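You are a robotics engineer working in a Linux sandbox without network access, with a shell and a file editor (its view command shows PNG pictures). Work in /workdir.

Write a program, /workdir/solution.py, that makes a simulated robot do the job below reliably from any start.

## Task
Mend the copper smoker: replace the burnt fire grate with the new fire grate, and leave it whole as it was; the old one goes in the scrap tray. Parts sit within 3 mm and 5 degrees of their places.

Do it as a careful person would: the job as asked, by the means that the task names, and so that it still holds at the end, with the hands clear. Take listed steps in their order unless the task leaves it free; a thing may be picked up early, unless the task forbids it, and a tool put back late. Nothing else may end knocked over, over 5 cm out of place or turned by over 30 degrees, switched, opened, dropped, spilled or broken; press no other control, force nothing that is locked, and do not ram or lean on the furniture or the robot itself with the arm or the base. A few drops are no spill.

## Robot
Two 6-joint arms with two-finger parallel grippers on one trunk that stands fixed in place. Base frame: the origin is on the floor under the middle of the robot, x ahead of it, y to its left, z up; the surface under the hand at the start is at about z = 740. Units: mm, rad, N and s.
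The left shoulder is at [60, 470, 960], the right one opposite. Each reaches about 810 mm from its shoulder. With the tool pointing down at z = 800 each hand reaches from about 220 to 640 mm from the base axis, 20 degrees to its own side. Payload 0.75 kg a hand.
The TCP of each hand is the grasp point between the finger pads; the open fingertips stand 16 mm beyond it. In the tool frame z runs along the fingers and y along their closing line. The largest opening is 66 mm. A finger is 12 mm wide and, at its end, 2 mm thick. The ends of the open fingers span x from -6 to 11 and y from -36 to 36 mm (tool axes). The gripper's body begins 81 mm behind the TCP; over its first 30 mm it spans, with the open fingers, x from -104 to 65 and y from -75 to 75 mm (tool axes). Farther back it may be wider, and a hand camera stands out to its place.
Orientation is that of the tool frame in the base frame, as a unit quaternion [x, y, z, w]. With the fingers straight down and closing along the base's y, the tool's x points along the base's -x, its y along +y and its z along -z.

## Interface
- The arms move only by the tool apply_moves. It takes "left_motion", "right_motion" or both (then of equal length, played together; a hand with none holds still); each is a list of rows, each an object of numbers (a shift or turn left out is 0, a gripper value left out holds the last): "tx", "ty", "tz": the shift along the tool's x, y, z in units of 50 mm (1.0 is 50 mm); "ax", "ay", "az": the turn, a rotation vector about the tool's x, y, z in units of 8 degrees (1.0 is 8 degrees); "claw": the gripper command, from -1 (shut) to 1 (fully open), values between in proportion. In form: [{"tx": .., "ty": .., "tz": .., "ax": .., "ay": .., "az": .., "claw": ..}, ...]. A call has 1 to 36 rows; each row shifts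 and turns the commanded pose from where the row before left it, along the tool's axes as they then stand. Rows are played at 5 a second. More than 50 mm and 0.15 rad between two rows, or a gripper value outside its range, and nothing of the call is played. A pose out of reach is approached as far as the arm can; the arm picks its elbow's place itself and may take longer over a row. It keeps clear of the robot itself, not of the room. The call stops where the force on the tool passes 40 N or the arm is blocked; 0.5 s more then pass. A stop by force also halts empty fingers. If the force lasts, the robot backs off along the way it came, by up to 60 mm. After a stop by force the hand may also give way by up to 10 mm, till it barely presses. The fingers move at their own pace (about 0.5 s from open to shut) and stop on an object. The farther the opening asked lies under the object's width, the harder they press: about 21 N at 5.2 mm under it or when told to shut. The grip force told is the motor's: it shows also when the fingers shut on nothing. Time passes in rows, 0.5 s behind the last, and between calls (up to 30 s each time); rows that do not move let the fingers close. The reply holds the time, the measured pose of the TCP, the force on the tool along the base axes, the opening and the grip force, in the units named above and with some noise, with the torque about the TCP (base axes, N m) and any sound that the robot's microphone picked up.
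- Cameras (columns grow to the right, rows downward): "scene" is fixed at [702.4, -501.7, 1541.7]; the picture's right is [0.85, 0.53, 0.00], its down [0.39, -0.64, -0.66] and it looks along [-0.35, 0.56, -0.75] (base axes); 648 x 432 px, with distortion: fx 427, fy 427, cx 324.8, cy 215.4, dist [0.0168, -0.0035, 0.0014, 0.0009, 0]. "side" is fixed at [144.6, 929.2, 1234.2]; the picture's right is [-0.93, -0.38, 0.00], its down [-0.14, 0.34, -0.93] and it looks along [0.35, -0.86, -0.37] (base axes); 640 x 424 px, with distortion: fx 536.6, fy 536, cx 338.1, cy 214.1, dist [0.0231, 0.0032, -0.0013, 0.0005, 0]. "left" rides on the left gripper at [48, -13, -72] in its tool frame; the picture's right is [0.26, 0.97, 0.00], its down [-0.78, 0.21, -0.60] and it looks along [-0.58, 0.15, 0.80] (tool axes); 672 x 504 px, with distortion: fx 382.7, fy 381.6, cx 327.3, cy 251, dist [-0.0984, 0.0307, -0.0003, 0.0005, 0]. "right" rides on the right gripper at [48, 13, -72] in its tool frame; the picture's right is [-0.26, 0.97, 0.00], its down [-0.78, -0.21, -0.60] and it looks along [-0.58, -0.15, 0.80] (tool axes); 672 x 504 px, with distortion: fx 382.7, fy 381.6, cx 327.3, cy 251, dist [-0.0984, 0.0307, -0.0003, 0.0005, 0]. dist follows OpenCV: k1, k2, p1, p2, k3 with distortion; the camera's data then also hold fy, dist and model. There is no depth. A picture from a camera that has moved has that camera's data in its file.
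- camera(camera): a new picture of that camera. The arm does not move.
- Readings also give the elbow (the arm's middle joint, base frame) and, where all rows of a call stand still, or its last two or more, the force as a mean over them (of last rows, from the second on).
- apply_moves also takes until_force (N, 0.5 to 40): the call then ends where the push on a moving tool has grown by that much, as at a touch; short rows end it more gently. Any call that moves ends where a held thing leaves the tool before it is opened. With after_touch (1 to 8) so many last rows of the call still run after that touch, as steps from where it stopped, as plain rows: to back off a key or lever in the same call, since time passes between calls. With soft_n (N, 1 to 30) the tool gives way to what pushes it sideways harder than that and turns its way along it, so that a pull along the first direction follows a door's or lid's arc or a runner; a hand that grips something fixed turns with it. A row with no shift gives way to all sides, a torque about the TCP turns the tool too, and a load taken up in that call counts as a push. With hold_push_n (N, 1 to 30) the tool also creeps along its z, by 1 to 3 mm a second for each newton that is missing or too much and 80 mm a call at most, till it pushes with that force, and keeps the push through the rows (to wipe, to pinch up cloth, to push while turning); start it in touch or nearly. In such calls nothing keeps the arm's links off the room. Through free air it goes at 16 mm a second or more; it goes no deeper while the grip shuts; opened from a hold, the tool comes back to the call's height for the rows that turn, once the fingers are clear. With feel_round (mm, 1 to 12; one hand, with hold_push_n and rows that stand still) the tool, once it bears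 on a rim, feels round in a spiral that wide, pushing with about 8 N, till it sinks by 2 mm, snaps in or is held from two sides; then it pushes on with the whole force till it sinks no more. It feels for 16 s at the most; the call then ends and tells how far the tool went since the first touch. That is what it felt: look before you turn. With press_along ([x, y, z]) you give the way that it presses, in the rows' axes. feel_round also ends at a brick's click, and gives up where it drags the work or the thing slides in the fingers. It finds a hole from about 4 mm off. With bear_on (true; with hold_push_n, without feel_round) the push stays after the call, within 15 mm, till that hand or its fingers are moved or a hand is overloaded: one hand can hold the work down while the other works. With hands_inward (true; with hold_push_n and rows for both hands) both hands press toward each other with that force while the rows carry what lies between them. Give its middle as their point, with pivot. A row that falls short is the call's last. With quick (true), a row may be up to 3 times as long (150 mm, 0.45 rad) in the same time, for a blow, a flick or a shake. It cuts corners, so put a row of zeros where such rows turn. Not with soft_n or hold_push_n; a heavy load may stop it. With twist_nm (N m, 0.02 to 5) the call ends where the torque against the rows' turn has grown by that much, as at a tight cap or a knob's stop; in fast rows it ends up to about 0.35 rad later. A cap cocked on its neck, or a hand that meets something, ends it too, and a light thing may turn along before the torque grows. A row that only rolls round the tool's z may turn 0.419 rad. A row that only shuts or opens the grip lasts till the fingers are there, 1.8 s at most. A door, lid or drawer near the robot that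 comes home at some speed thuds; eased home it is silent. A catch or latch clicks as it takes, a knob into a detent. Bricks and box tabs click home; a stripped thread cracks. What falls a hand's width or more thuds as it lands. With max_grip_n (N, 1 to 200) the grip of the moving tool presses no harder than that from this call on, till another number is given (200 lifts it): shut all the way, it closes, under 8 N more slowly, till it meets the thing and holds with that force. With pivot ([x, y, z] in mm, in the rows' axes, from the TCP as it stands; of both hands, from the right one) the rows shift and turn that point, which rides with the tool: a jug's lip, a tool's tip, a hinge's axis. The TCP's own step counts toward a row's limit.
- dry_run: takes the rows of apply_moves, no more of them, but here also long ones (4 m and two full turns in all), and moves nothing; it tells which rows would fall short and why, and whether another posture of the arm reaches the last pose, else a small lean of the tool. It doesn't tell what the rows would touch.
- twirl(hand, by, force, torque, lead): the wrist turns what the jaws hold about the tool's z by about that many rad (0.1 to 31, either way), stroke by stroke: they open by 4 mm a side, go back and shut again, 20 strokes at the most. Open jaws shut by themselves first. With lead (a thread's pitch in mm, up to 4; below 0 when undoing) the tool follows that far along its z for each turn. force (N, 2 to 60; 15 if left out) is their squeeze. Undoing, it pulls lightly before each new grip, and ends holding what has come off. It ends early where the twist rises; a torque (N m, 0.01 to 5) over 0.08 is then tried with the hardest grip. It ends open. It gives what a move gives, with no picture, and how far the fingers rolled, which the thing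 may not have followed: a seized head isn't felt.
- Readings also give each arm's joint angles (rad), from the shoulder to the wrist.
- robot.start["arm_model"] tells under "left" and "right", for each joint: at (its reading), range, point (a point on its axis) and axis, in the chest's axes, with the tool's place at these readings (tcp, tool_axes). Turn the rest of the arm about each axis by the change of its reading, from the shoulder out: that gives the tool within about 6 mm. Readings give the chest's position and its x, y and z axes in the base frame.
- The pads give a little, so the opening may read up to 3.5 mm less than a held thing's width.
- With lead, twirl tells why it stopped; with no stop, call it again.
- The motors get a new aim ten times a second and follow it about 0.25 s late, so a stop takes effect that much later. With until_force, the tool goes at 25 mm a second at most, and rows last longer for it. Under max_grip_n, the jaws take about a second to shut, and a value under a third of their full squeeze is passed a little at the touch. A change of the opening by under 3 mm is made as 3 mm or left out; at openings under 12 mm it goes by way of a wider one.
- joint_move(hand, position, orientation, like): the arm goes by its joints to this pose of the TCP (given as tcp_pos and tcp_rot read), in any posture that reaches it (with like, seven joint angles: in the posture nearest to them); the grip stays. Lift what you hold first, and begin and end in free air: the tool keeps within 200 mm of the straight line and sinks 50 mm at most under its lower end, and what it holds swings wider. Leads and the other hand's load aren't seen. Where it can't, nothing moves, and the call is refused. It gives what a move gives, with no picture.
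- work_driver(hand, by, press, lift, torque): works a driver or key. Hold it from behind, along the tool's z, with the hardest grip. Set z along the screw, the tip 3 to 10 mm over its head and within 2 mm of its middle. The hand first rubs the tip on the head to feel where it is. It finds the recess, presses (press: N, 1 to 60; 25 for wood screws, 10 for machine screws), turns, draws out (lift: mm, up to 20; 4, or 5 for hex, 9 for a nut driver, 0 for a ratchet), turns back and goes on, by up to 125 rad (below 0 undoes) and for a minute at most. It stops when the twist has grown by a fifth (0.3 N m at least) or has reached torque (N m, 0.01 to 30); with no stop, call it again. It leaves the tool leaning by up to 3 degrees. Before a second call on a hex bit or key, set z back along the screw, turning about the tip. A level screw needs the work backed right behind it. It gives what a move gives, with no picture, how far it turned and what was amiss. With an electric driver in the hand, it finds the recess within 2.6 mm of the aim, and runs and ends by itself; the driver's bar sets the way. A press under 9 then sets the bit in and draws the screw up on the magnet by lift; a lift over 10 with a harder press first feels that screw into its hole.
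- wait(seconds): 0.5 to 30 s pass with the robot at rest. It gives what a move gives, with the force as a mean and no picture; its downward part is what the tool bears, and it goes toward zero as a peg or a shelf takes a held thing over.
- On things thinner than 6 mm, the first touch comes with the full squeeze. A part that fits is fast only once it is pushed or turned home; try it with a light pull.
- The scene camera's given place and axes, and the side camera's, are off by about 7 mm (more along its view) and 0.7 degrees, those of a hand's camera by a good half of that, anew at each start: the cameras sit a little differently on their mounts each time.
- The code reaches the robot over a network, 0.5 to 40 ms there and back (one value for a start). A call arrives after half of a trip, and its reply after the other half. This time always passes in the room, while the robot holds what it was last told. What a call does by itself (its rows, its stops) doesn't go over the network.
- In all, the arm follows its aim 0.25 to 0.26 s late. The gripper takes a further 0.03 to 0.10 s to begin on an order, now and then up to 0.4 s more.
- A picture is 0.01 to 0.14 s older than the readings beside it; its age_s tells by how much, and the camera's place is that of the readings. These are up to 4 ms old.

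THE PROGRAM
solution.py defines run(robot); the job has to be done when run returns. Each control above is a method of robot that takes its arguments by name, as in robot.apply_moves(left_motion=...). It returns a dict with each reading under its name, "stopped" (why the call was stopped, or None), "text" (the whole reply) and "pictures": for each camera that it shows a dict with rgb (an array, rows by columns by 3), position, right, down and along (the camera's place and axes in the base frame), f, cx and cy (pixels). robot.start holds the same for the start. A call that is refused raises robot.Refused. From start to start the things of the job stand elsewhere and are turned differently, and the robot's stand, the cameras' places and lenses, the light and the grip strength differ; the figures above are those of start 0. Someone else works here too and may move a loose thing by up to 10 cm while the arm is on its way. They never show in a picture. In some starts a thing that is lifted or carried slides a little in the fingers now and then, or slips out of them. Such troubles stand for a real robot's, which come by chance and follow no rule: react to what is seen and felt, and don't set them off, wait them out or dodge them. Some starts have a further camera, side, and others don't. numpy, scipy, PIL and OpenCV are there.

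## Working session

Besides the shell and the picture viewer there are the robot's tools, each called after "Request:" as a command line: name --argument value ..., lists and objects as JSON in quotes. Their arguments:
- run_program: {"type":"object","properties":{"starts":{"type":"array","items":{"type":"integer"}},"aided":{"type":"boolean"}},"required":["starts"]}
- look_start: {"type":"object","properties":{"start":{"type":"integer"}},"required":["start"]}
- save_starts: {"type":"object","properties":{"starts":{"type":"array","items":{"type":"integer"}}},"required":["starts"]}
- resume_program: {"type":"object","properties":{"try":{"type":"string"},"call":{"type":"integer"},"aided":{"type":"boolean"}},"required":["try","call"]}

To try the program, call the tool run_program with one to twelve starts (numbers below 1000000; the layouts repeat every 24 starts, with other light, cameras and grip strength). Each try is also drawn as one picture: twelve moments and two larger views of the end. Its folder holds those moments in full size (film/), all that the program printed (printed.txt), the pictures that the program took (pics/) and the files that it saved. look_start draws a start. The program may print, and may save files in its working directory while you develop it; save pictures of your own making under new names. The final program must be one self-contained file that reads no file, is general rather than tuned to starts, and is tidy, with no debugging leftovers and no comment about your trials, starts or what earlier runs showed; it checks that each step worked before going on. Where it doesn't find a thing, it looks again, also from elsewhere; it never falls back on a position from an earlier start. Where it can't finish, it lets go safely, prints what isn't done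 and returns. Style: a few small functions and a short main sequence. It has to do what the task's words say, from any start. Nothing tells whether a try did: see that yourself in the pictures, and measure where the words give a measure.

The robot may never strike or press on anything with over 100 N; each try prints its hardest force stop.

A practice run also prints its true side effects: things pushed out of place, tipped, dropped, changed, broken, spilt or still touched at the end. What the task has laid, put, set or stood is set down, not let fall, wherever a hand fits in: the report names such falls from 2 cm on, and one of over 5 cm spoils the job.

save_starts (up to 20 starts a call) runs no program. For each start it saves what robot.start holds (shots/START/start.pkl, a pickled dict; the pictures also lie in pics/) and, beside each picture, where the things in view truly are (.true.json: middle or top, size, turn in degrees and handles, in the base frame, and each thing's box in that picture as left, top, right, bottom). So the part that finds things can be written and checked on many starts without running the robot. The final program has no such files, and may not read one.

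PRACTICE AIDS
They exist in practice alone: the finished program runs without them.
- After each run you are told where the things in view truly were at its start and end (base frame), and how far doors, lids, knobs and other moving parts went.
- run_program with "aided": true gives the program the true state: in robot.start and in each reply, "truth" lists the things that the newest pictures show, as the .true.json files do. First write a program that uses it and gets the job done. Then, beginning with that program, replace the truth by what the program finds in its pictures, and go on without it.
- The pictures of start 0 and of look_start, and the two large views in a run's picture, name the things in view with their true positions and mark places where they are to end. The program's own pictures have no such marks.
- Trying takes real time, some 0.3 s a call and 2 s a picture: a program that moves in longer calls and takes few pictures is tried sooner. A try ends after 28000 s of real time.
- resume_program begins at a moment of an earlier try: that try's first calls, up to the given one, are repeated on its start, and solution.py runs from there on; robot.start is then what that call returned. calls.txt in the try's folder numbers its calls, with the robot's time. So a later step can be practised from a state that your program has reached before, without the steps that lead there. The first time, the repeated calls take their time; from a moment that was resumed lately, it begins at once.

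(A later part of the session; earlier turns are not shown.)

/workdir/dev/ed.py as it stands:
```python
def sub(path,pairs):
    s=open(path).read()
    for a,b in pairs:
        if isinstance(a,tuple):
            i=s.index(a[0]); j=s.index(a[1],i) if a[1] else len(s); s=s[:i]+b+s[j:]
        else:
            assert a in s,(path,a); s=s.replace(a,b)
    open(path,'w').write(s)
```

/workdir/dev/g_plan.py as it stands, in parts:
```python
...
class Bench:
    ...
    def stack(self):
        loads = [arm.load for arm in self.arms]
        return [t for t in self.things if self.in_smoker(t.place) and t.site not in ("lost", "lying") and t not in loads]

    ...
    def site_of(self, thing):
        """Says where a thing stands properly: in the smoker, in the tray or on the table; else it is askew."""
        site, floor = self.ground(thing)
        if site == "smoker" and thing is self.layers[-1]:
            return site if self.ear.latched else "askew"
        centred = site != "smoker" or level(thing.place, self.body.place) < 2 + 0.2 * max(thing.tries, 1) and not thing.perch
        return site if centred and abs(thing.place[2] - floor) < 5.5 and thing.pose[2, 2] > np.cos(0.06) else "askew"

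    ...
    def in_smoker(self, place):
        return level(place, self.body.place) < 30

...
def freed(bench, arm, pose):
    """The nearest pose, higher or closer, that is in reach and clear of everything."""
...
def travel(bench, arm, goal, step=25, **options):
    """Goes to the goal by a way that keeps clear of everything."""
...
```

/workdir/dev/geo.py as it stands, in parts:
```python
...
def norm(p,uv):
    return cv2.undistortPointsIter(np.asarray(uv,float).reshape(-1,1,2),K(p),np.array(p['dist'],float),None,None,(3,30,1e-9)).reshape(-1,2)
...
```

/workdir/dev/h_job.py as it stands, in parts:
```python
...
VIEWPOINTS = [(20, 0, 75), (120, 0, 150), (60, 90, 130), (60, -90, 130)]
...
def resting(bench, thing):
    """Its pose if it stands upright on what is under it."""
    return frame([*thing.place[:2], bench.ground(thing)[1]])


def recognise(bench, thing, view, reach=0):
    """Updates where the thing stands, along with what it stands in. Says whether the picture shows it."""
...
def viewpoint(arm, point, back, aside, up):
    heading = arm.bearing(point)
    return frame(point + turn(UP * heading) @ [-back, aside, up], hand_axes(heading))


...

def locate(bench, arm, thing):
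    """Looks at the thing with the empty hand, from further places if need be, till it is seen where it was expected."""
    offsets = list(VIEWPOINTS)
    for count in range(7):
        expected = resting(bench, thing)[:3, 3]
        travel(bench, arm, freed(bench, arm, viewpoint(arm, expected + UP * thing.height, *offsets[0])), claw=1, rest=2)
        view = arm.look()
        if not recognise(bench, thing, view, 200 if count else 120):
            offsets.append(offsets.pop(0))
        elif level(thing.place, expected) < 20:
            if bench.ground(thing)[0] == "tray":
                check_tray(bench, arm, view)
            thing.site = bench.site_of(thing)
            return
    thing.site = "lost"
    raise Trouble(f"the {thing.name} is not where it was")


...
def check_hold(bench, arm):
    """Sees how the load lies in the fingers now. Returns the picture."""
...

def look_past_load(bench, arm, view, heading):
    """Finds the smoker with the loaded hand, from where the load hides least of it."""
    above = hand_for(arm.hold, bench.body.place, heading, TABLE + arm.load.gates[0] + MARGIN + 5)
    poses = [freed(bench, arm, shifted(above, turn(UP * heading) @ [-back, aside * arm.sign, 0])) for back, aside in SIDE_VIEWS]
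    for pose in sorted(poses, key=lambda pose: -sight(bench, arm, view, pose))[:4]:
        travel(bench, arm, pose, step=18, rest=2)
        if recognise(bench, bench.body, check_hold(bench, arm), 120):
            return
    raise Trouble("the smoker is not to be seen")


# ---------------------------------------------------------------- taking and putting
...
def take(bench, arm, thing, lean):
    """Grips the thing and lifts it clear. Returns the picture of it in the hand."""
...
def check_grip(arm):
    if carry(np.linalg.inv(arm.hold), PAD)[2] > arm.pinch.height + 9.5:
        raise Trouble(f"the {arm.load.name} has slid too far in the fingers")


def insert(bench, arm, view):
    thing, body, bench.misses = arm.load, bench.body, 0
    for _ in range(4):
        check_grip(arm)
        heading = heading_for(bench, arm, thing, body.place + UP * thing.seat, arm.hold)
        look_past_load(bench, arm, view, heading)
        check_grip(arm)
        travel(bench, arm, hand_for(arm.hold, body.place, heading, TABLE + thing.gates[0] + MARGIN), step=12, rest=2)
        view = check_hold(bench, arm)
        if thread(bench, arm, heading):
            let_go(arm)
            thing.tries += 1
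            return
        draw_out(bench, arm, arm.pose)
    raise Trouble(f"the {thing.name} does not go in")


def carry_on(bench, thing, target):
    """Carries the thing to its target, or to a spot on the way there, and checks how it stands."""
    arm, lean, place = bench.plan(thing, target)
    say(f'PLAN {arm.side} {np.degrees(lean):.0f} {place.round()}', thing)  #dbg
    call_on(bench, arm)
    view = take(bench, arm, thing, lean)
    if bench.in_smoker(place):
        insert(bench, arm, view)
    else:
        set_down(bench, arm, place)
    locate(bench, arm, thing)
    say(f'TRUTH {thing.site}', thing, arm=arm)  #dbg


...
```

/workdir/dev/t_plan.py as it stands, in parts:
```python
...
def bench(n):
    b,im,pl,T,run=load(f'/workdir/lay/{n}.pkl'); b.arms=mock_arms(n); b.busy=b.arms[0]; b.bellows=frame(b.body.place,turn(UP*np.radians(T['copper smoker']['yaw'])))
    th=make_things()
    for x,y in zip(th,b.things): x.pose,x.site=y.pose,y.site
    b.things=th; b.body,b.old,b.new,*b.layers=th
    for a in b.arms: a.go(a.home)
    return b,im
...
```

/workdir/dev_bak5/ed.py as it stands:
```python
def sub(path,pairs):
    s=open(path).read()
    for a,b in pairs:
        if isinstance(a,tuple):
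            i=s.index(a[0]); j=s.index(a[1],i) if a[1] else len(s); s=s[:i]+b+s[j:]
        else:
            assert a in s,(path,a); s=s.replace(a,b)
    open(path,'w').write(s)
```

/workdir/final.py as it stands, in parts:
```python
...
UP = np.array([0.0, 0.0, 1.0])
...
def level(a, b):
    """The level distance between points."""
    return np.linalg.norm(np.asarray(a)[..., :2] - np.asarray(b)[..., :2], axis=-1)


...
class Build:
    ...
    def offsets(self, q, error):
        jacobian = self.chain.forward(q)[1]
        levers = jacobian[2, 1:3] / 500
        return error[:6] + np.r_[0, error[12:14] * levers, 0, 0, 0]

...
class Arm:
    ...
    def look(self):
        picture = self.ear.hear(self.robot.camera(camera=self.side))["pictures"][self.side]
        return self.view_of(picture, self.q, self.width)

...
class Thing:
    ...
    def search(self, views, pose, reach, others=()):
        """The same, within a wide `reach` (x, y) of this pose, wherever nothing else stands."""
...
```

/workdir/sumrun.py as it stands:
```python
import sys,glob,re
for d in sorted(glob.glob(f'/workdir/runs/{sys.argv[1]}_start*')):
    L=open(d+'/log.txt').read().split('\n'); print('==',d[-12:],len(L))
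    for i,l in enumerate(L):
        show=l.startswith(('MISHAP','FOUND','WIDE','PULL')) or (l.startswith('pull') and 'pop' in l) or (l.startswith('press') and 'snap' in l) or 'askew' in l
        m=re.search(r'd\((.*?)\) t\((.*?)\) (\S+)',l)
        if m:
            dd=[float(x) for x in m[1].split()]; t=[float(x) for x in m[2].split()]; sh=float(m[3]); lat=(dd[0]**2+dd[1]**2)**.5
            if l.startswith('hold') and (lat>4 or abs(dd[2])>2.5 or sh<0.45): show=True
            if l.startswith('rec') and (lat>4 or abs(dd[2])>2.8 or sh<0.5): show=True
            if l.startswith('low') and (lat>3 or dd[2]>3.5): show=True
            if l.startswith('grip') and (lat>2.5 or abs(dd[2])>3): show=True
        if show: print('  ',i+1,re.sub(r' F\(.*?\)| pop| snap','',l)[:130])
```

```bash
cd /workdir; awk '/PLAN.* fue/{n++} n>=2' runs/075_start92/log.txt | sed -n 1,52p | cut -c1-118
```

```text
PLAN left 0 [415. 103. 764.] fue
rec fue @276.2 243.7 739.5 d(0.1 -0.0 -0.0) t(0.2 -0.1) 0.88
rec fue @275.8 243.6 739.3 d(-0.4 -0.1 -0.2) t(0.4 -0.0) 0.85
grip fue @277.3 242.3 739.2 d(1.5 -1.4 -0.1) t(0.2 0.1) 54.20 F(-5.5 5.8 0.4) n303 
hold fue @278.0 238.3 790.3 d(-1.0 -0.5 -0.5) t(-0.3 1.4) 0.79 F(0.0 -0.5 -6.1) n306 
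hold fue @457.2 230.6 902.5 d(-0.4 0.5 0.1) t(0.4 -0.1) 0.81 F(-12.7 7.1 -5.8) n308 
rec smo @414.7 103.7 740.0 d(0.1 0.7 0.0) t(0.0 -0.0) 0.80
hold fue @412.7 105.4 897.2 d(-0.6 1.0 0.2) t(0.3 -0.4) 0.78 F(11.2 -12.7 5.3) n310 
low fue @412.9 104.5 891.1 d(-1.8 0.8 0.1) t(0.2 -0.2) 54.20 F(15.2 -15.9 5.7) n311 
hold fue @412.7 104.8 890.9 d(-0.3 0.5 0.1) t(0.3 -0.3) 0.79 F(15.2 -15.9 5.7) n312 
rec smo @415.1 102.5 740.0 d(0.4 -1.2 -0.0) t(0.0 -0.0) 0.97
low fue @414.6 101.8 878.1 d(-0.5 -0.7 -0.9) t(-0.0 0.2) 54.20 F(14.7 -15.6 5.1) n314 
low fue @414.8 101.7 868.1 d(-0.3 -0.9 -0.0) t(0.0 0.1) 54.20 F(13.0 -14.1 3.6) n315 
low fue @414.0 101.9 768.6 d(-1.1 -0.7 -2.4) t(-0.0 0.2) 54.20 F(0.9 -2.5 3.8) n316 
rec smo @414.9 102.7 740.0 d(-0.2 0.2 -0.0) t(-0.0 0.0) 0.84
low fue @415.0 101.3 762.6 d(0.0 -1.4 -2.4) t(0.1 0.1) 54.20 F(1.4 -1.3 4.4) n324 
rec smo @415.0 102.8 740.0 d(0.1 0.1 0.0) t(-0.0 0.0) 0.82
low fue @415.6 101.6 766.2 d(0.6 -1.3 1.2) t(0.0 0.1) 54.20 F(9.7 -10.5 -0.3) n329 
rec smo @415.1 102.6 740.0 d(0.1 -0.2 -0.0) t(-0.0 -0.0) 0.80
low fue @416.6 101.7 766.2 d(1.5 -0.9 1.2) t(-0.4 0.2) 54.20 F(4.7 -6.6 2.1) n334 
rec fue @415.9 103.1 763.3 d(-0.7 1.4 -2.9) t(0.1 -0.1) 0.89
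 + smo @414.4 103.0 740.0 d(-0.8 0.4 -0.0) t(-0.0 0.0) 0.97
TRUTH smoker fue F(11.0 -12.2 0.4) n339  true None body None me 415.9 103.1 763.3
CK 339 smo
PLAN left 0 [414. 103. 884.] spa
rec spa @468.1 483.7 739.4 d(0.1 -0.1 0.4) t(0.0 -0.0) 0.69
rec spa @468.2 483.8 739.2 d(0.1 0.2 -0.2) t(0.0 -0.0) 0.80
grip spa @469.4 483.8 739.8 d(1.2 -0.0 0.6) t(-0.4 -0.0) 12.20 F(3.1 0.8 -0.7) n348 
hold spa @468.3 484.6 784.1 d(-0.7 0.6 -0.3) t(0.1 -0.1) 0.58 F(1.4 -0.3 -6.3) n351 
hold spa @352.8 5.2 911.0 d(0.0 0.0 0.0) t(0.5 -0.4) 0.59 F(-10.4 18.7 -3.4) n354 
rec smo @415.0 101.8 740.0 d(0.6 -1.2 0.0) t(-0.0 -0.0) 0.61
hold spa @415.3 101.8 905.6 d(-0.1 -0.0 -0.1) t(0.3 -0.4) 0.74 F(12.0 -13.8 0.5) n356 
low spa @415.1 101.6 901.4 d(0.2 -0.3 0.4) t(0.0 0.0) 12.20 F(10.9 -14.3 -0.1) n357 
hold spa @415.4 101.5 901.5 d(-0.0 0.0 -0.0) t(0.1 0.0) 0.77 F(10.9 -14.3 -0.1) n358 
rec smo @414.9 102.6 740.0 d(-0.1 0.7 0.0) t(-0.0 0.0) 0.95
low spa @415.3 102.2 891.8 d(0.4 -0.4 2.8) t(-0.2 0.4) 12.20 F(0.7 -1.3 3.2) n360 
low spa @414.7 102.8 891.3 d(-0.2 0.2 0.3) t(0.0 0.1) 12.20 F(-4.3 4.5 0.2) n361 
rec smo @415.1 102.7 740.0 d(0.2 0.1 -0.0) t(-0.0 0.0) 0.89
low spa @415.5 101.7 886.3 d(0.4 -1.0 1.3) t(-0.3 0.4) 12.20 F(2.3 -1.4 3.5) n364 
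rec spa @414.9 102.5 883.6 d(-0.5 0.8 -2.7) t(-0.0 0.0) 0.75
 + smo @414.7 102.9 740.0 d(-0.4 0.2 0.0) t(-0.0 -0.0) 1.00
TRUTH smoker spa F(10.5 -11.9 2.0) n369  true None body None me 414.9 102.5 883.6
CK 369 smo
PLAN left 0 [415. 103. 848.] fun
rec fun @356.0 356.1 738.2 d(0.0 -0.2 -0.4) t(-0.0 -0.0) 0.73
rec fun @355.8 356.2 738.7 d(-0.1 0.0 0.5) t(0.0 -0.0) 0.74
grip fun @355.6 355.7 738.2 d(-0.3 -0.5 -0.5) t(0.1 0.1) 24.50 F(0.2 -0.4 6.7) n377 
hold fun @353.8 356.1 789.2 d(-1.3 1.5 1.1) t(1.4 -0.3) 0.61 F(1.1 -1.0 -8.3) n380 
hold fun @338.6 193.2 930.3 d(0.1 0.0 -0.0) t(0.4 -0.5) 0.57 F(-7.2 8.2 -6.3) n383 
rec smo @414.0 104.0 740.0 d(-0.7 1.1 0.0) t(0.0 -0.0) 0.94
hold fun @414.2 105.3 921.3 d(-0.0 -0.0 0.0) t(0.2 -0.3) 0.55 F(0.4 1.1 0.4) n385 
low fun @413.9 104.7 914.9 d(-0.1 0.7 -4.1) t(0.3 -0.4) 24.50 F(14.2 -14.3 4.2) n386 
```

```bash
cd /workdir && cat > /tmp/o.py <<'E'
import re,sys,glob
import numpy as np
true={91:(.2,0),92:(2.3,-1.2),93:(-1,.2),94:(.8,-.2),95:(.2,1.2),96:(-1.2,.2),97:(0,0),98:(.9,-.3)}
for f in sorted(glob.glob(f'runs/{sys.argv[1]}_*/log.txt')):
    L=open(f).read().split('\n'); s=int(f.split('start')[1].split('/')[0]); out=f'{s} true cart {true.get(s)}'
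    P=lambda l:np.array(list(map(float,re.search(r'@(\S+) (\S+) (\S+)',l).groups())))
    for k in('new','lin','fue','spa'):
        for i,l in enumerate(L):
            if re.match(f'TRUTH (smoker|askew) {k}',l):
                b=[x for x in L[i-3:i] if ' smo @' in x]; c=[x for x in L[i-3:i] if f' {k} @' in x and x[:3] in('rec',' + ')]
                if b and c: d=P(c[-1])-P(b[-1]); out+=f' | {k}{"!" if "askew" in l else ""} {d[0]:.1f} {d[1]:.1f}'+(f' z{d[2]-24:.1f}' if k=='fue' else '')
    print(out)
E
python3 /tmp/o.py 075; python3 sumrun.py 075 | cut -c1-170 | head -40
```

```text
91 true cart (0.2, 0) | new -0.5 1.2 | lin 1.0 -0.3 | fue 0.0 0.2 z1.8 | spa -0.2 0.9
92 true cart (2.3, -1.2) | new -1.0 1.7 | lin 0.2 -0.2 | fue 1.5 0.1 z-0.7 | spa 0.2 -0.4
93 true cart (-1, 0.2) | new 0.4 0.3 | lin -0.1 0.3 | fue -0.7 0.4 z0.1 | spa 0.3 0.6
94 true cart (0.8, -0.2) | new 0.5 0.4 | lin 0.0 1.4 | fue 1.2 0.2 z0.0 | spa 0.8 0.4
95 true cart (0.2, 1.2) | new! -2.2 1.1 | new -0.5 0.7 | lin 0.2 0.7 | fue 0.2 1.2 z0.4 | spa -0.7 0.4
96 true cart (-1.2, 0.2) | new -1.3 1.4 | lin -0.6 0.2 | fue -1.3 -0.4 z1.2 | spa 0.0 -0.4
97 true cart (0, 0) | new -1.0 0.7 | lin 0.1 0.1 | fue -0.7 -0.5 z0.7 | spa 0.0 0.9
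98 true cart (0.9, -0.3) | new -1.5 0.1 | lin -0.4 0.1 | fue 0.4 -0.4 z-0.3 | spa -0.9 0.2
== /075_start91 212
   7 grip fun @338.3 127.3 853.9 d(-0.1 1.0 3.9) t(0.3 -0.1) 24.20 n63
   45 rec lin @336.4 126.9 766.9 d(-2.2 0.8 2.9) t(0.1 0.0) 0.69
   49 grip lin @333.9 126.4 763.7 d(-2.9 -0.1 -2.0) t(0.4 0.1) 3.90 n127 
   59 rec smo @330.3 122.4 740.0 d(-7.0 -4.0 -0.0) t(-0.0 0.0) 0.10
   60 WIDE smo @325.6 124.4 740.0 d(-11.7 -2.0 0.0) t(0.0 -0.0) 0.96
   65 hold bur @327.4 124.8 865.4 d(2.1 -3.4 -3.5) t(-0.1 0.2) 0.67 n152 
   74 rec bur @243.1 -11.0 739.8 d(0.6 -0.9 -3.0) t(-0.0 0.0) 0.65
   89 rec new @357.8 2.7 744.2 d(-6.3 2.2 1.9) t(-0.0 -0.0) 0.06
   90 MISHAP the new grate is no longer under the hand smo
   93 rec new @370.5 3.7 742.5 d(6.5 3.2 0.2) t(0.0 0.0) 0.07
   94 WIDE new @312.2 3.1 740.9 d(-51.8 2.7 -1.4) t(0.1 0.1) 0.81
   96 MISHAP the new grate has been moved smo
   108 rec smo @325.6 124.6 740.0 d(-0.6 0.2 0.0) t(-0.0 0.0) 0.43
   128 rec smo @327.0 125.3 740.0 d(1.3 0.8 -0.1) t(0.0 -0.0) 0.40
   129 WIDE smo @327.0 125.3 740.0 d(1.3 0.8 -0.1) t(0.0 -0.0) 0.40
   198 rec smo @322.1 118.5 740.0 d(-3.6 -6.2 -0.0) t(0.0 -0.0) 0.03
   203 rec smo @325.6 124.8 740.0 d(-0.0 0.1 -0.0) t(-0.0 0.0) 0.07
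   208 press5.5 fun @325.1 126.1 849.8 d(-0.6 1.4 109.7) t(0.3 -0.3) 24.40 n358
== /075_start92 212
   7 grip fun @417.0 101.3 852.5 d(-0.2 1.1 6.2) t(0.4 -0.2) 24.10 n61
   61 rec smo @414.7 102.6 740.0 d(-0.1 0.2 -0.0) t(-0.0 0.0) 0.48
   142 rec lin @414.8 102.8 762.1 d(0.6 0.5 -3.7) t(0.1 -0.0) 0.80
   166 rec fue @415.9 103.1 763.3 d(-0.7 1.4 -2.9) t(0.1 -0.1) 0.89
   199 rec smo @414.0 104.0 740.0 d(0.0 0.0 -0.0) t(0.0 0.0) 0.00
   204 rec smo @412.0 103.0 740.0 d(-2.0 -1.0 -0.0) t(0.0 -0.0) 0.03
   208 press4.0 fun @415.3 100.9 846.4 d(1.3 -3.1 106.4) t(-0.3 0.6) 24.50 n402
== /075_start93 234
   7 grip fun @416.9 223.8 853.6 d(-2.9 2.9 5.0) t(0.6 -0.7) 24.60 n60
   9 MISHAP the funnel top slipped out of the fingers smo
   11 FOUND table fun n70  true None body None me 421.5 485.4 738.8
   14 rec spa @410.9 222.6 884.6 d(-8.0 2.3 0.6) t(-0.0 -0.0) 0.75
   20 hold spa @323.7 643.7 780.5 d(0.1 -0.1 -5.0) t(-0.5 -0.1) 0.72 n83 
   47 hold lin @411.6 220.8 891.2 d(3.6 -2.2 0.8) t(-0.2 0.7) 0.91 n121 
   75 hold bur @398.6 -152.5 786.1 d(-0.0 -0.0 0.2) t(0.2 0.2) 0.38 n169 
   87 hold new @482.3 62.7 782.9 d(1.2 0.2 -2.6) t(-0.2 0.4) 0.83 n192 
   93 rec smo @410.4 224.4 740.0 d(0.0 0.0 -0.0) t(0.0 0.0) 0.00
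   97 rec smo @414.3 222.3 740.0 d(3.9 -2.1 -0.0) t(-0.0 -0.0) 0.07
   98 low new @411.9 220.3 840.9 d(1.5 -4.1 3.4) t(-0.4 0.6) 12.60 n208 
   99 hold new @405.2 227.3 860.1 d(-11.0 9.4 1.1) t(2.9 -2.6) 0.55 n210 
```

```bash
cd /workdir && sed -n 84,112p runs/075_start93/log.txt | cut -c1-110; python3 sumrun.py 075 | sed -n '/start95/,/start96/p' | cut -c1-120 | head -42
```

```text
rec new @481.4 64.8 741.5 d(0.9 -0.2 1.4) t(-0.1 0.0) 0.80
rec new @480.3 65.3 741.9 d(-1.1 0.5 0.4) t(-0.0 0.0) 0.80
grip new @479.5 64.2 744.3 d(-0.9 -1.1 2.4) t(0.3 0.2) 12.60 F(-11.6 10.5 0.1) n189 
hold new @482.3 62.7 782.9 d(1.2 0.2 -2.6) t(-0.2 0.4) 0.83 F(0.9 -1.5 -6.9) n192 
hold new @390.9 366.6 881.8 d(-0.0 0.2 0.0) t(-0.5 -0.0) 0.87 F(-0.5 -0.3 4.2) n194 
rec smo @410.4 224.4 740.0 d(-0.6 1.7 0.1) t(0.0 0.0) 0.64
hold new @411.2 224.8 876.6 d(0.1 0.0 -0.0) t(-0.2 0.1) 0.82 F(0.6 0.1 3.7) n196 
low new @410.0 225.4 867.4 d(-0.4 1.0 0.4) t(0.1 -0.2) 12.60 F(1.4 -0.3 4.7) n197 
hold new @410.5 225.0 867.0 d(0.1 -0.1 -0.1) t(0.1 -0.2) 0.78 F(1.4 -0.3 4.7) n198 
rec smo @410.4 224.4 740.0 d(0.0 0.0 -0.0) t(0.0 0.0) 0.00
low new @409.7 225.3 854.5 d(-0.7 0.9 -0.5) t(0.1 -0.1) 12.60 F(0.4 0.4 4.1) n200 
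low new @410.3 224.8 848.9 d(-0.1 0.4 -0.6) t(0.1 -0.2) 12.60 F(0.6 1.0 3.6) n201 
hold new @410.5 225.0 848.7 d(0.0 0.1 -0.0) t(0.1 -0.3) 0.82 F(0.6 1.0 3.6) n202 
rec smo @414.3 222.3 740.0 d(3.9 -2.1 -0.0) t(-0.0 -0.0) 0.07
low new @411.9 220.3 840.9 d(1.5 -4.1 3.4) t(-0.4 0.6) 12.60 F(3.9 -4.4 11.1) n208 
hold new @405.2 227.3 860.1 d(-11.0 9.4 1.1) t(2.9 -2.6) 0.55 F(0.9 -1.6 -6.5) n210 
rec smo @410.4 224.4 740.0 d(0.0 0.0 -0.0) t(0.0 0.0) 0.00
low new @412.1 222.4 844.6 d(1.7 -2.1 7.1) t(-0.6 0.5) 12.60 F(-0.8 -1.2 14.3) n216 
hold new @418.1 219.3 858.0 d(2.0 -2.1 -2.1) t(-2.3 1.7) 0.80 F(1.1 -1.5 -6.5) n218 
rec smo @410.4 224.4 740.0 d(0.0 0.0 -0.0) t(0.0 0.0) 0.00
low new @416.0 225.4 844.4 d(4.8 -0.4 6.9) t(-1.0 0.3) 12.90 F(2.5 -0.4 16.9) n224 
hold new @428.6 218.0 860.9 d(9.6 -4.1 0.8) t(-5.7 2.6) 0.84 F(1.0 -0.8 -7.6) n226 
rec smo @410.4 224.4 740.0 d(0.0 0.0 -0.0) t(0.0 0.0) 0.00
low new @410.0 222.7 842.1 d(1.2 -1.7 4.6) t(-0.5 0.4) 12.60 F(0.1 -0.9 10.0) n230 
hold new @410.5 222.7 860.1 d(-3.1 2.1 0.2) t(-0.2 0.2) 0.80 F(0.5 -1.0 -6.9) n232 
rec smo @410.4 224.4 740.0 d(0.0 0.0 -0.0) t(0.0 0.0) 0.00
low new @414.5 222.5 842.4 d(3.3 -0.6 4.9) t(-0.6 0.0) 12.60 F(2.6 -2.1 14.8) n238 
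hold new @386.4 368.6 881.3 d(-2.1 0.8 0.0) t(0.8 -0.2) 0.80 F(0.3 0.4 4.4) n242 
rec smo @409.7 223.1 740.0 d(-0.7 -1.3 0.0) t(0.0 0.0) 0.60
== /075_start95 320
   7 grip fun @395.9 52.6 858.3 d(-0.1 -1.2 9.5) t(0.0 0.3) 24.70 n64
   9 hold fun @389.9 324.6 781.3 d(1.0 1.1 -2.7) t(-0.3 -0.6) 0.56 n69 
   17 rec spa @389.2 52.8 884.4 d(-6.5 -0.9 0.4) t(0.0 -0.0) 0.74
   36 MISHAP the fuel cartridge slipped out of the fingers smo
   37 rec fue @391.5 54.1 764.9 d(5.6 -3.7 0.9) t(-0.0 -0.0) 0.93
   39 FOUND smoker fue n116  true None body None me 391.5 54.1 764.9
   56 rec lin @388.9 53.3 764.8 d(-5.9 4.1 0.8) t(0.0 0.0) 0.73
   75 hold bur @390.8 52.1 871.0 d(2.2 -3.1 -4.8) t(-0.4 0.7) 0.67 n167 
   103 low new @259.2 -15.4 769.3 d(-0.8 -3.4 -2.5) t(0.2 0.6) 12.80 n214 
   113 MISHAP the new grate slipped out of the fingers smo
   114 rec new @262.1 -9.0 742.5 d(4.0 -1.2 2.5) t(0.0 -0.0) 0.10
   115 WIDE new @367.0 96.5 740.1 d(108.8 104.3 0.1) t(0.0 -0.0) 0.34
   116 rec new @259.9 -12.3 744.2 d(1.8 -4.5 4.2) t(-0.0 -0.0) 0.23
   117 WIDE new @348.9 22.9 741.4 d(90.7 30.7 1.4) t(0.0 0.0) 0.36
   118 rec new @263.7 -11.7 741.7 d(5.5 -3.9 1.7) t(-0.0 0.0) 0.07
   119 WIDE new @449.5 104.7 742.6 d(191.4 112.5 2.6) t(0.0 0.0) 0.27
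   120 rec new @254.4 -7.9 740.1 d(-3.8 -0.1 0.1) t(0.0 -0.0) 0.11
   121 WIDE new @384.2 100.7 741.4 d(126.1 108.5 1.4) t(0.0 -0.0) 0.32
   122 rec new @259.2 -14.4 740.7 d(1.0 -6.6 0.7) t(0.0 0.0) 0.12
   123 WIDE new @369.8 97.5 743.5 d(111.6 105.3 3.5) t(-0.0 -0.0) 0.30
   124 rec new @260.7 -13.2 742.5 d(2.6 -5.4 2.5) t(-0.0 -0.0) 0.23
   125 WIDE new @363.5 12.1 742.5 d(105.3 19.9 2.5) t(0.0 0.0) 0.38
   126 rec new @263.8 -9.8 737.5 d(5.7 -2.0 -2.5) t(-0.0 0.0) 0.07
   127 WIDE new @460.0 103.2 738.5 d(201.8 111.0 -1.5) t(0.0 -0.0) 0.35
   128 MISHAP the new grate is not where it was smo
   136 FOUND lying new n300  true None body None me 300.0 -48.9 782.5
   142 hold new @323.2 -174.8 781.5 d(0.3 0.2 -0.8) t(0.1 0.7) 0.10 n315 
   153 MISHAP the new grate slipped out of the fingers smo
   155 FOUND table new n338  true None body None me 324.0 -170.5 737.5
   193 TRUTH askew new n408  true None body None me 386.9 54.7 746.5
   212 low new @389.8 52.3 841.7 d(0.8 -1.3 4.2) t(-0.5 0.3) 12.80 n432 
   232 rec smo @390.0 54.0 740.0 d(0.9 0.7 0.0) t(-0.0 -0.0) 0.30
   233 WIDE smo @389.4 53.8 740.0 d(0.3 0.5 0.0) t(0.0 -0.0) 0.30
   306 rec smo @389.8 54.3 740.0 d(0.0 0.0 -0.0) t(0.0 0.0) 0.00
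   311 rec smo @383.5 48.6 740.0 d(-6.4 -5.7 -0.0) t(-0.0 0.0) 0.03
   316 press5.5 fun @389.3 53.6 848.7 d(-0.5 -0.7 108.7) t(0.2 0.2) 24.50 n607
== /075_start96 213
```

```bash
cd /workdir && cat > /tmp/o.py <<'E'
import re,sys,glob
import numpy as np
P=lambda l:np.array(list(map(float,re.search(r'@(\S+) (\S+) (\S+)',l).groups())))
D=lambda l:np.array(list(map(float,re.search(r' d\((\S+) (\S+) ([^\s)]+)',l).groups())))
side=[];top=[]
for f in sorted(sum([glob.glob(f'runs/{r}_*/log.txt') for r in sys.argv[1:]],[])):
    L=open(f).read().split('\n'); out=f.split('/')[1][4:]
    idx=[i for i,l in enumerate(L) if l.startswith('PLAN')]+[len(L)]
    for a,b in zip(idx,idx[1:]):
        S=L[a:b]; k=L[a].split()[-1]
        r=[l for l in S if l.startswith('rec smo')]; e=[l for l in S if l.startswith(' + smo')]
        if not r: continue
        stalls=sum(l.startswith('low') and D(l)[2]>3.2 for l in S)
        good=[l for l in r if float(l.split()[-1])>.42]
        if not good: continue
        if k in('new','fun'): out+=f' | {k} stalls {stalls} side {D(good[0])[:2]} n{len(good)-1}'+(f' end {(P(e[-1])-P(good[0]))[:2].round(1)}' if e and k=='new' else '')
        elif e and not stalls and S[1].split()[-1]!='x' and np.linalg.norm(P(S[1])[:2]-P(e[-1])[:2])>50: side.append((P(good[0])-P(e[-1]))[:2]); top.append((P(good[0])-D(good[0])-P(e[-1]))[:2])
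    print(out)
for n,v in(('side',side),('top',top)): v=np.linalg.norm(v,axis=1); print(n,len(v),np.percentile(v,[25,50,75,90,100]).round(2))
E
python3 /tmp/o.py 062 075
```

```text
start67 | new stalls 0 side [-0.1 -0.1] n3 | fun stalls 0 side [0.2 1.2] n0
start68 | new stalls 0 side [-1.1 -0.9] n4 | fun stalls 0 side [0.2 1.1] n0
start69 | new stalls 4 side [-1.3  2.2] n2 | fun stalls 0 side [ 0.5 -0. ] n0
start70 | new stalls 0 side [-0.4 -0.4] n4 | fun stalls 0 side [ 0.1 -0.3] n0
start71 | new stalls 3 side [-0.6 -0.2] n6 | fun stalls 0 side [0.1 0.1] n0
start72 | new stalls 0 side [-0.5 -0.1] n5 | fun stalls 0 side [ 0.4 -0.3] n0
start73 | new stalls 4 side [-0.5 -0.7] n8 | fun stalls 0 side [ 0.1 -0.1] n0
start74 | new stalls 0 side [-0.6  0.4] n3 | fun stalls 0 side [-0.   0.2] n0
start91 | new stalls 0 side [ 0.6 -0.1] n4 | fun stalls 0 side [0.1 0. ] n0
start92 | new stalls 0 side [-1.  -1.4] n4 | fun stalls 0 side [-0.7  1.1] n0
start93 | new stalls 6 side [-0.6  1.7] n1 | new stalls 0 side [ 0.3 -2.4] n4 | fun stalls 0 side [ 0.4 -0.1] n0
start94 | new stalls 0 side [-0.1 -0.7] n4 | fun stalls 0 side [ 0.5 -0.5] n0
start95 | new stalls 0 side [-0.4 -0.3] n5 | new stalls 1 side [ 0.1 -0.2] n8 | fun stalls 0 side [0.6 1.1] n0
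start96 | new stalls 0 side [-0.6 -0.4] n3 | fun stalls 0 side [ 0.6 -0.2] n0
start97 | new stalls 0 side [-0.   0.9] n4 | fun stalls 0 side [-0.6 -0.4] n0
start98 | new stalls 0 side [-0.3 -0.2] n2 | fun stalls 0 side [0.4 0.4] n0
side 45 [0.32 0.57 0.78 1.09 2.16]
top 45 [0.14 0.2  0.3  0.32 0.45]
```

```bash
cd /workdir && for s in 71 73; do echo == $s; awk '/^PLAN left.* new/{on=1; n=0; delete A} on{A[n++]=$0} /^TRUTH smoker new/{for(i=0;i<n;i++) print A[i]; exit}' runs/062_start$s/log.txt | sed -E 's/ F\(.*//; s/ 740.0 d/ d/' | grep -v WIDE | sed -n '5,40p' | cut -c1-75; done
```

```text
== 71
hold new @256.1 -9.1 779.2 d(-0.3 -0.8 -0.9) t(0.3 -0.5) 0.65
hold new @293.9 1.2 878.1 d(0.0 0.0 -0.1) t(0.2 -0.3) 0.81
rec smo @394.0 53.4 d(-0.6 -0.2 -0.1) t(0.0 -0.0) 0.83
hold new @392.7 54.5 872.6 d(-0.0 -0.0 0.0) t(0.2 -0.4) 0.78
low new @392.0 53.9 859.8 d(-2.0 0.6 -7.2) t(0.5 -0.5) 12.90
hold new @391.7 54.9 869.4 d(-0.0 0.0 -0.0) t(0.4 -0.4) 0.80
rec smo @394.7 53.7 d(0.7 0.3 0.0) t(-0.0 0.0) 0.40
low new @393.5 51.6 855.9 d(-0.4 -1.7 0.9) t(-0.2 0.2) 12.90
low new @393.8 54.4 849.6 d(-0.2 1.0 0.1) t(-0.0 0.0) 12.90
hold new @394.1 54.4 849.2 d(0.0 0.0 -0.1) t(-0.1 0.1) 0.78
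rec smo @394.5 53.6 d(0.5 0.2 0.0) t(0.0 0.0) 0.89
low new @395.3 51.2 841.0 d(0.8 -2.3 3.5) t(0.0 0.2) 12.90
hold new @394.3 52.3 853.0 d(-0.1 0.5 0.1) t(0.2 -0.2) 0.78
rec smo @394.6 53.4 d(0.1 -0.2 0.0) t(0.0 -0.0) 0.88
low new @394.6 52.4 841.3 d(-0.0 -1.0 3.8) t(-0.1 0.1) 12.90
hold new @394.7 53.1 853.8 d(0.0 -0.1 0.9) t(-0.4 0.1) 0.81
rec smo @394.7 53.6 d(0.1 0.2 -0.0) t(-0.0 0.0) 0.91
low new @395.5 53.3 843.1 d(0.0 -1.7 5.6) t(-0.3 0.5) 12.90
hold new @394.7 56.4 850.2 d(-1.1 3.0 -0.4) t(0.2 -0.8) 0.78
rec smo @394.8 53.2 d(0.0 -0.4 0.0) t(-0.0 0.0) 0.87
low new @394.1 53.3 839.5 d(0.9 0.0 2.0) t(-0.1 0.0) 12.90
low new @392.9 52.6 831.1 d(-0.2 -0.6 1.6) t(-0.2 0.1) 12.90
low new @394.2 52.8 754.1 d(1.1 -0.4 3.1) t(-0.1 0.2) 12.90
rec smo @394.4 53.7 740.1 d(-0.4 0.4 0.1) t(-0.0 0.0) 0.91
low new @393.1 53.5 745.2 d(0.3 -0.2 0.2) t(0.0 0.1) 12.90
rec smo @394.5 53.6 d(0.1 -0.1 -0.1) t(0.0 -0.0) 1.00
 + new @393.5 54.0 744.1 d(0.4 0.6 -1.0) t(0.0 0.0) 0.70
TRUTH smoker new
== 73
hold new @360.5 82.1 779.7 d(-0.5 -0.5 0.1) t(0.6 -0.8) 0.73
hold new @369.8 200.4 878.2 d(0.2 0.3 0.1) t(0.5 -0.1) 0.78
rec smo @437.5 295.3 d(-0.5 -0.7 -0.1) t(0.0 -0.0) 0.75
hold new @438.2 294.2 877.2 d(-0.1 -0.2 -0.0) t(-0.1 0.3) 0.78
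low new @436.7 294.6 866.4 d(-0.9 -0.8 -0.6) t(0.1 0.2) 12.80
hold new @436.9 294.7 866.4 d(0.0 0.0 -0.0) t(0.1 0.3) 0.80
rec smo @437.9 295.7 d(0.4 0.3 0.0) t(0.0 0.0) 0.57
low new @438.5 295.4 857.0 d(0.6 -0.2 2.0) t(-0.2 0.2) 12.80
low new @437.4 295.1 849.9 d(-0.5 -0.5 0.4) t(-0.0 0.2) 12.80
hold new @437.6 295.1 849.7 d(0.1 0.1 0.0) t(-0.0 0.2) 0.80
rec smo @437.9 295.6 d(0.0 -0.1 0.0) t(-0.0 -0.0) 0.95
low new @439.3 296.9 841.5 d(1.4 1.3 4.0) t(-0.0 0.1) 13.00
hold new @436.8 295.8 850.4 d(-1.1 -0.1 0.1) t(0.6 0.4) 0.47
rec smo @437.6 295.9 d(-0.3 0.3 -0.0) t(0.0 -0.0) 0.62
low new @440.4 296.5 841.3 d(2.8 0.6 3.8) t(-0.4 0.1) 13.00
hold new @436.3 295.1 851.2 d(-1.5 -0.0 0.3) t(0.6 0.4) 0.46
rec smo @437.9 295.6 d(0.3 -0.3 -0.0) t(0.0 -0.0) 0.79
low new @440.9 295.8 841.4 d(2.1 -1.2 3.9) t(-0.4 0.5) 13.00
hold new @437.6 295.3 852.7 d(-2.1 -0.3 0.4) t(0.7 0.6) 0.30
rec smo @437.7 295.8 d(-0.2 0.2 0.0) t(0.0 -0.0) 0.63
low new @440.0 294.9 842.1 d(3.9 -0.9 4.6) t(-0.5 0.2) 13.00
hold new @434.2 293.9 851.9 d(-3.3 -0.0 0.4) t(1.3 0.5) 0.77
rec smo @437.8 295.7 d(0.1 -0.1 -0.0) t(0.0 -0.0) 0.94
low new @437.6 294.2 838.3 d(-1.1 -0.1 0.8) t(0.1 0.1) 12.80
low new @436.9 293.6 828.3 d(-1.7 -0.7 0.0) t(0.2 0.1) 12.80
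low new @437.6 294.0 751.3 d(-1.0 -0.4 0.3) t(0.1 -0.0) 12.80
rec smo @437.8 295.9 740.1 d(-0.1 0.2 0.0) t(0.0 -0.0) 0.85
low new @438.8 294.3 745.7 d(0.2 -0.3 0.7) t(-0.0 0.2) 12.80
rec smo @437.8 295.9 739.9 d(0.0 -0.0 -0.1) t(0.0 -0.0) 1.00
 + new @438.2 295.6 744.1 d(-0.6 1.4 -1.6) t(-0.0 -0.1) 0.63
TRUTH smoker new
```

```bash
cd /workdir && cat > /tmp/e.py <<'E'
from ed import sub
sub('/workdir/dev/h_job.py',[
('def locate(bench, arm, thing):','''def look_at(bench, arm, thing, offset):
    head = resting(bench, thing)[:3, 3] + UP * thing.height
    travel(bench, arm, freed(bench, arm, viewpoint(arm, head, *offset)), claw=1, rest=2)
    return arm.look()


def locate(bench, arm, thing):'''),
('''        expected = resting(bench, thing)[:3, 3]
        travel(bench, arm, freed(bench, arm, viewpoint(arm, expected + UP * thing.height, *offsets[0])), claw=1, rest=2)
        view = arm.look()
''','''        expected, view = thing.place, look_at(bench, arm, thing, offsets[0])
'''),
('''def look_past_load(bench, arm, view, heading):
    """Finds the smoker with the loaded hand, from where the load hides least of it."""
''','''def look_past_load(bench, arm, view, heading, slack):
    """Finds the smoker with the loaded hand, from where the load hides least of it.

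    Such a slanted view is less exact than one from above, so a shift under `slack` is not believed."""
    known = bench.body.pose
'''),
('''check_hold(bench, arm), 120):
            return
''','''check_hold(bench, arm), 120):
            if level(bench.body.place, known[:3, 3]) < slack:
                bench.body.pose = known
            return
'''),
('''    for _ in range(4):
        check_grip(arm)''','''    for slack in (3, 0, 0, 0):
        check_grip(arm)'''),
('look_past_load(bench, arm, view, heading)\n','look_past_load(bench, arm, view, heading, slack)\n'),
('''    view = take(bench, arm, thing, lean)
''','''    if bench.in_smoker(place) and bench.stack() == [bench.body]:
        recognise(bench, bench.body, look_at(bench, arm, bench.body, VIEWPOINTS[0]), 120)
    view = take(bench, arm, thing, lean)
'''),
])
sub('/workdir/dev/g_plan.py',[
('''        centred = site != "smoker" or level(thing.place, self.body.place) < 2 + 0.2 * max(thing.tries, 1) and not thing.perch
''','''        play = 2 + 0.2 * max(thing.tries, 1) if thing in self.layers else 4
        centred = site != "smoker" or level(thing.place, self.body.place) < play and not thing.perch
''')])
E
./py /tmp/e.py; grep -n "pose\[.*\] *[-+]\?= \|place\[.*\] *[-+]\?= " dev/[a-i]_*.py; python3 dev/build.py
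```

```text
dev/a_kin.py:33:    pose[:3, :3], pose[:3, 3] = u @ v, position
dev/c_cal.py:123:        d_pose[np.arange(len(of)), :, by] = np.concatenate([-d_place, np.cross(d_place, reach[:, None])], 2)
dev/c_cal_old.py:114:        d_pose[np.arange(len(of)), :, by] = np.concatenate([-d_place, np.cross(d_place, reach[:, None])], 2)
1723 lines 87350 bytes; longest 150
```

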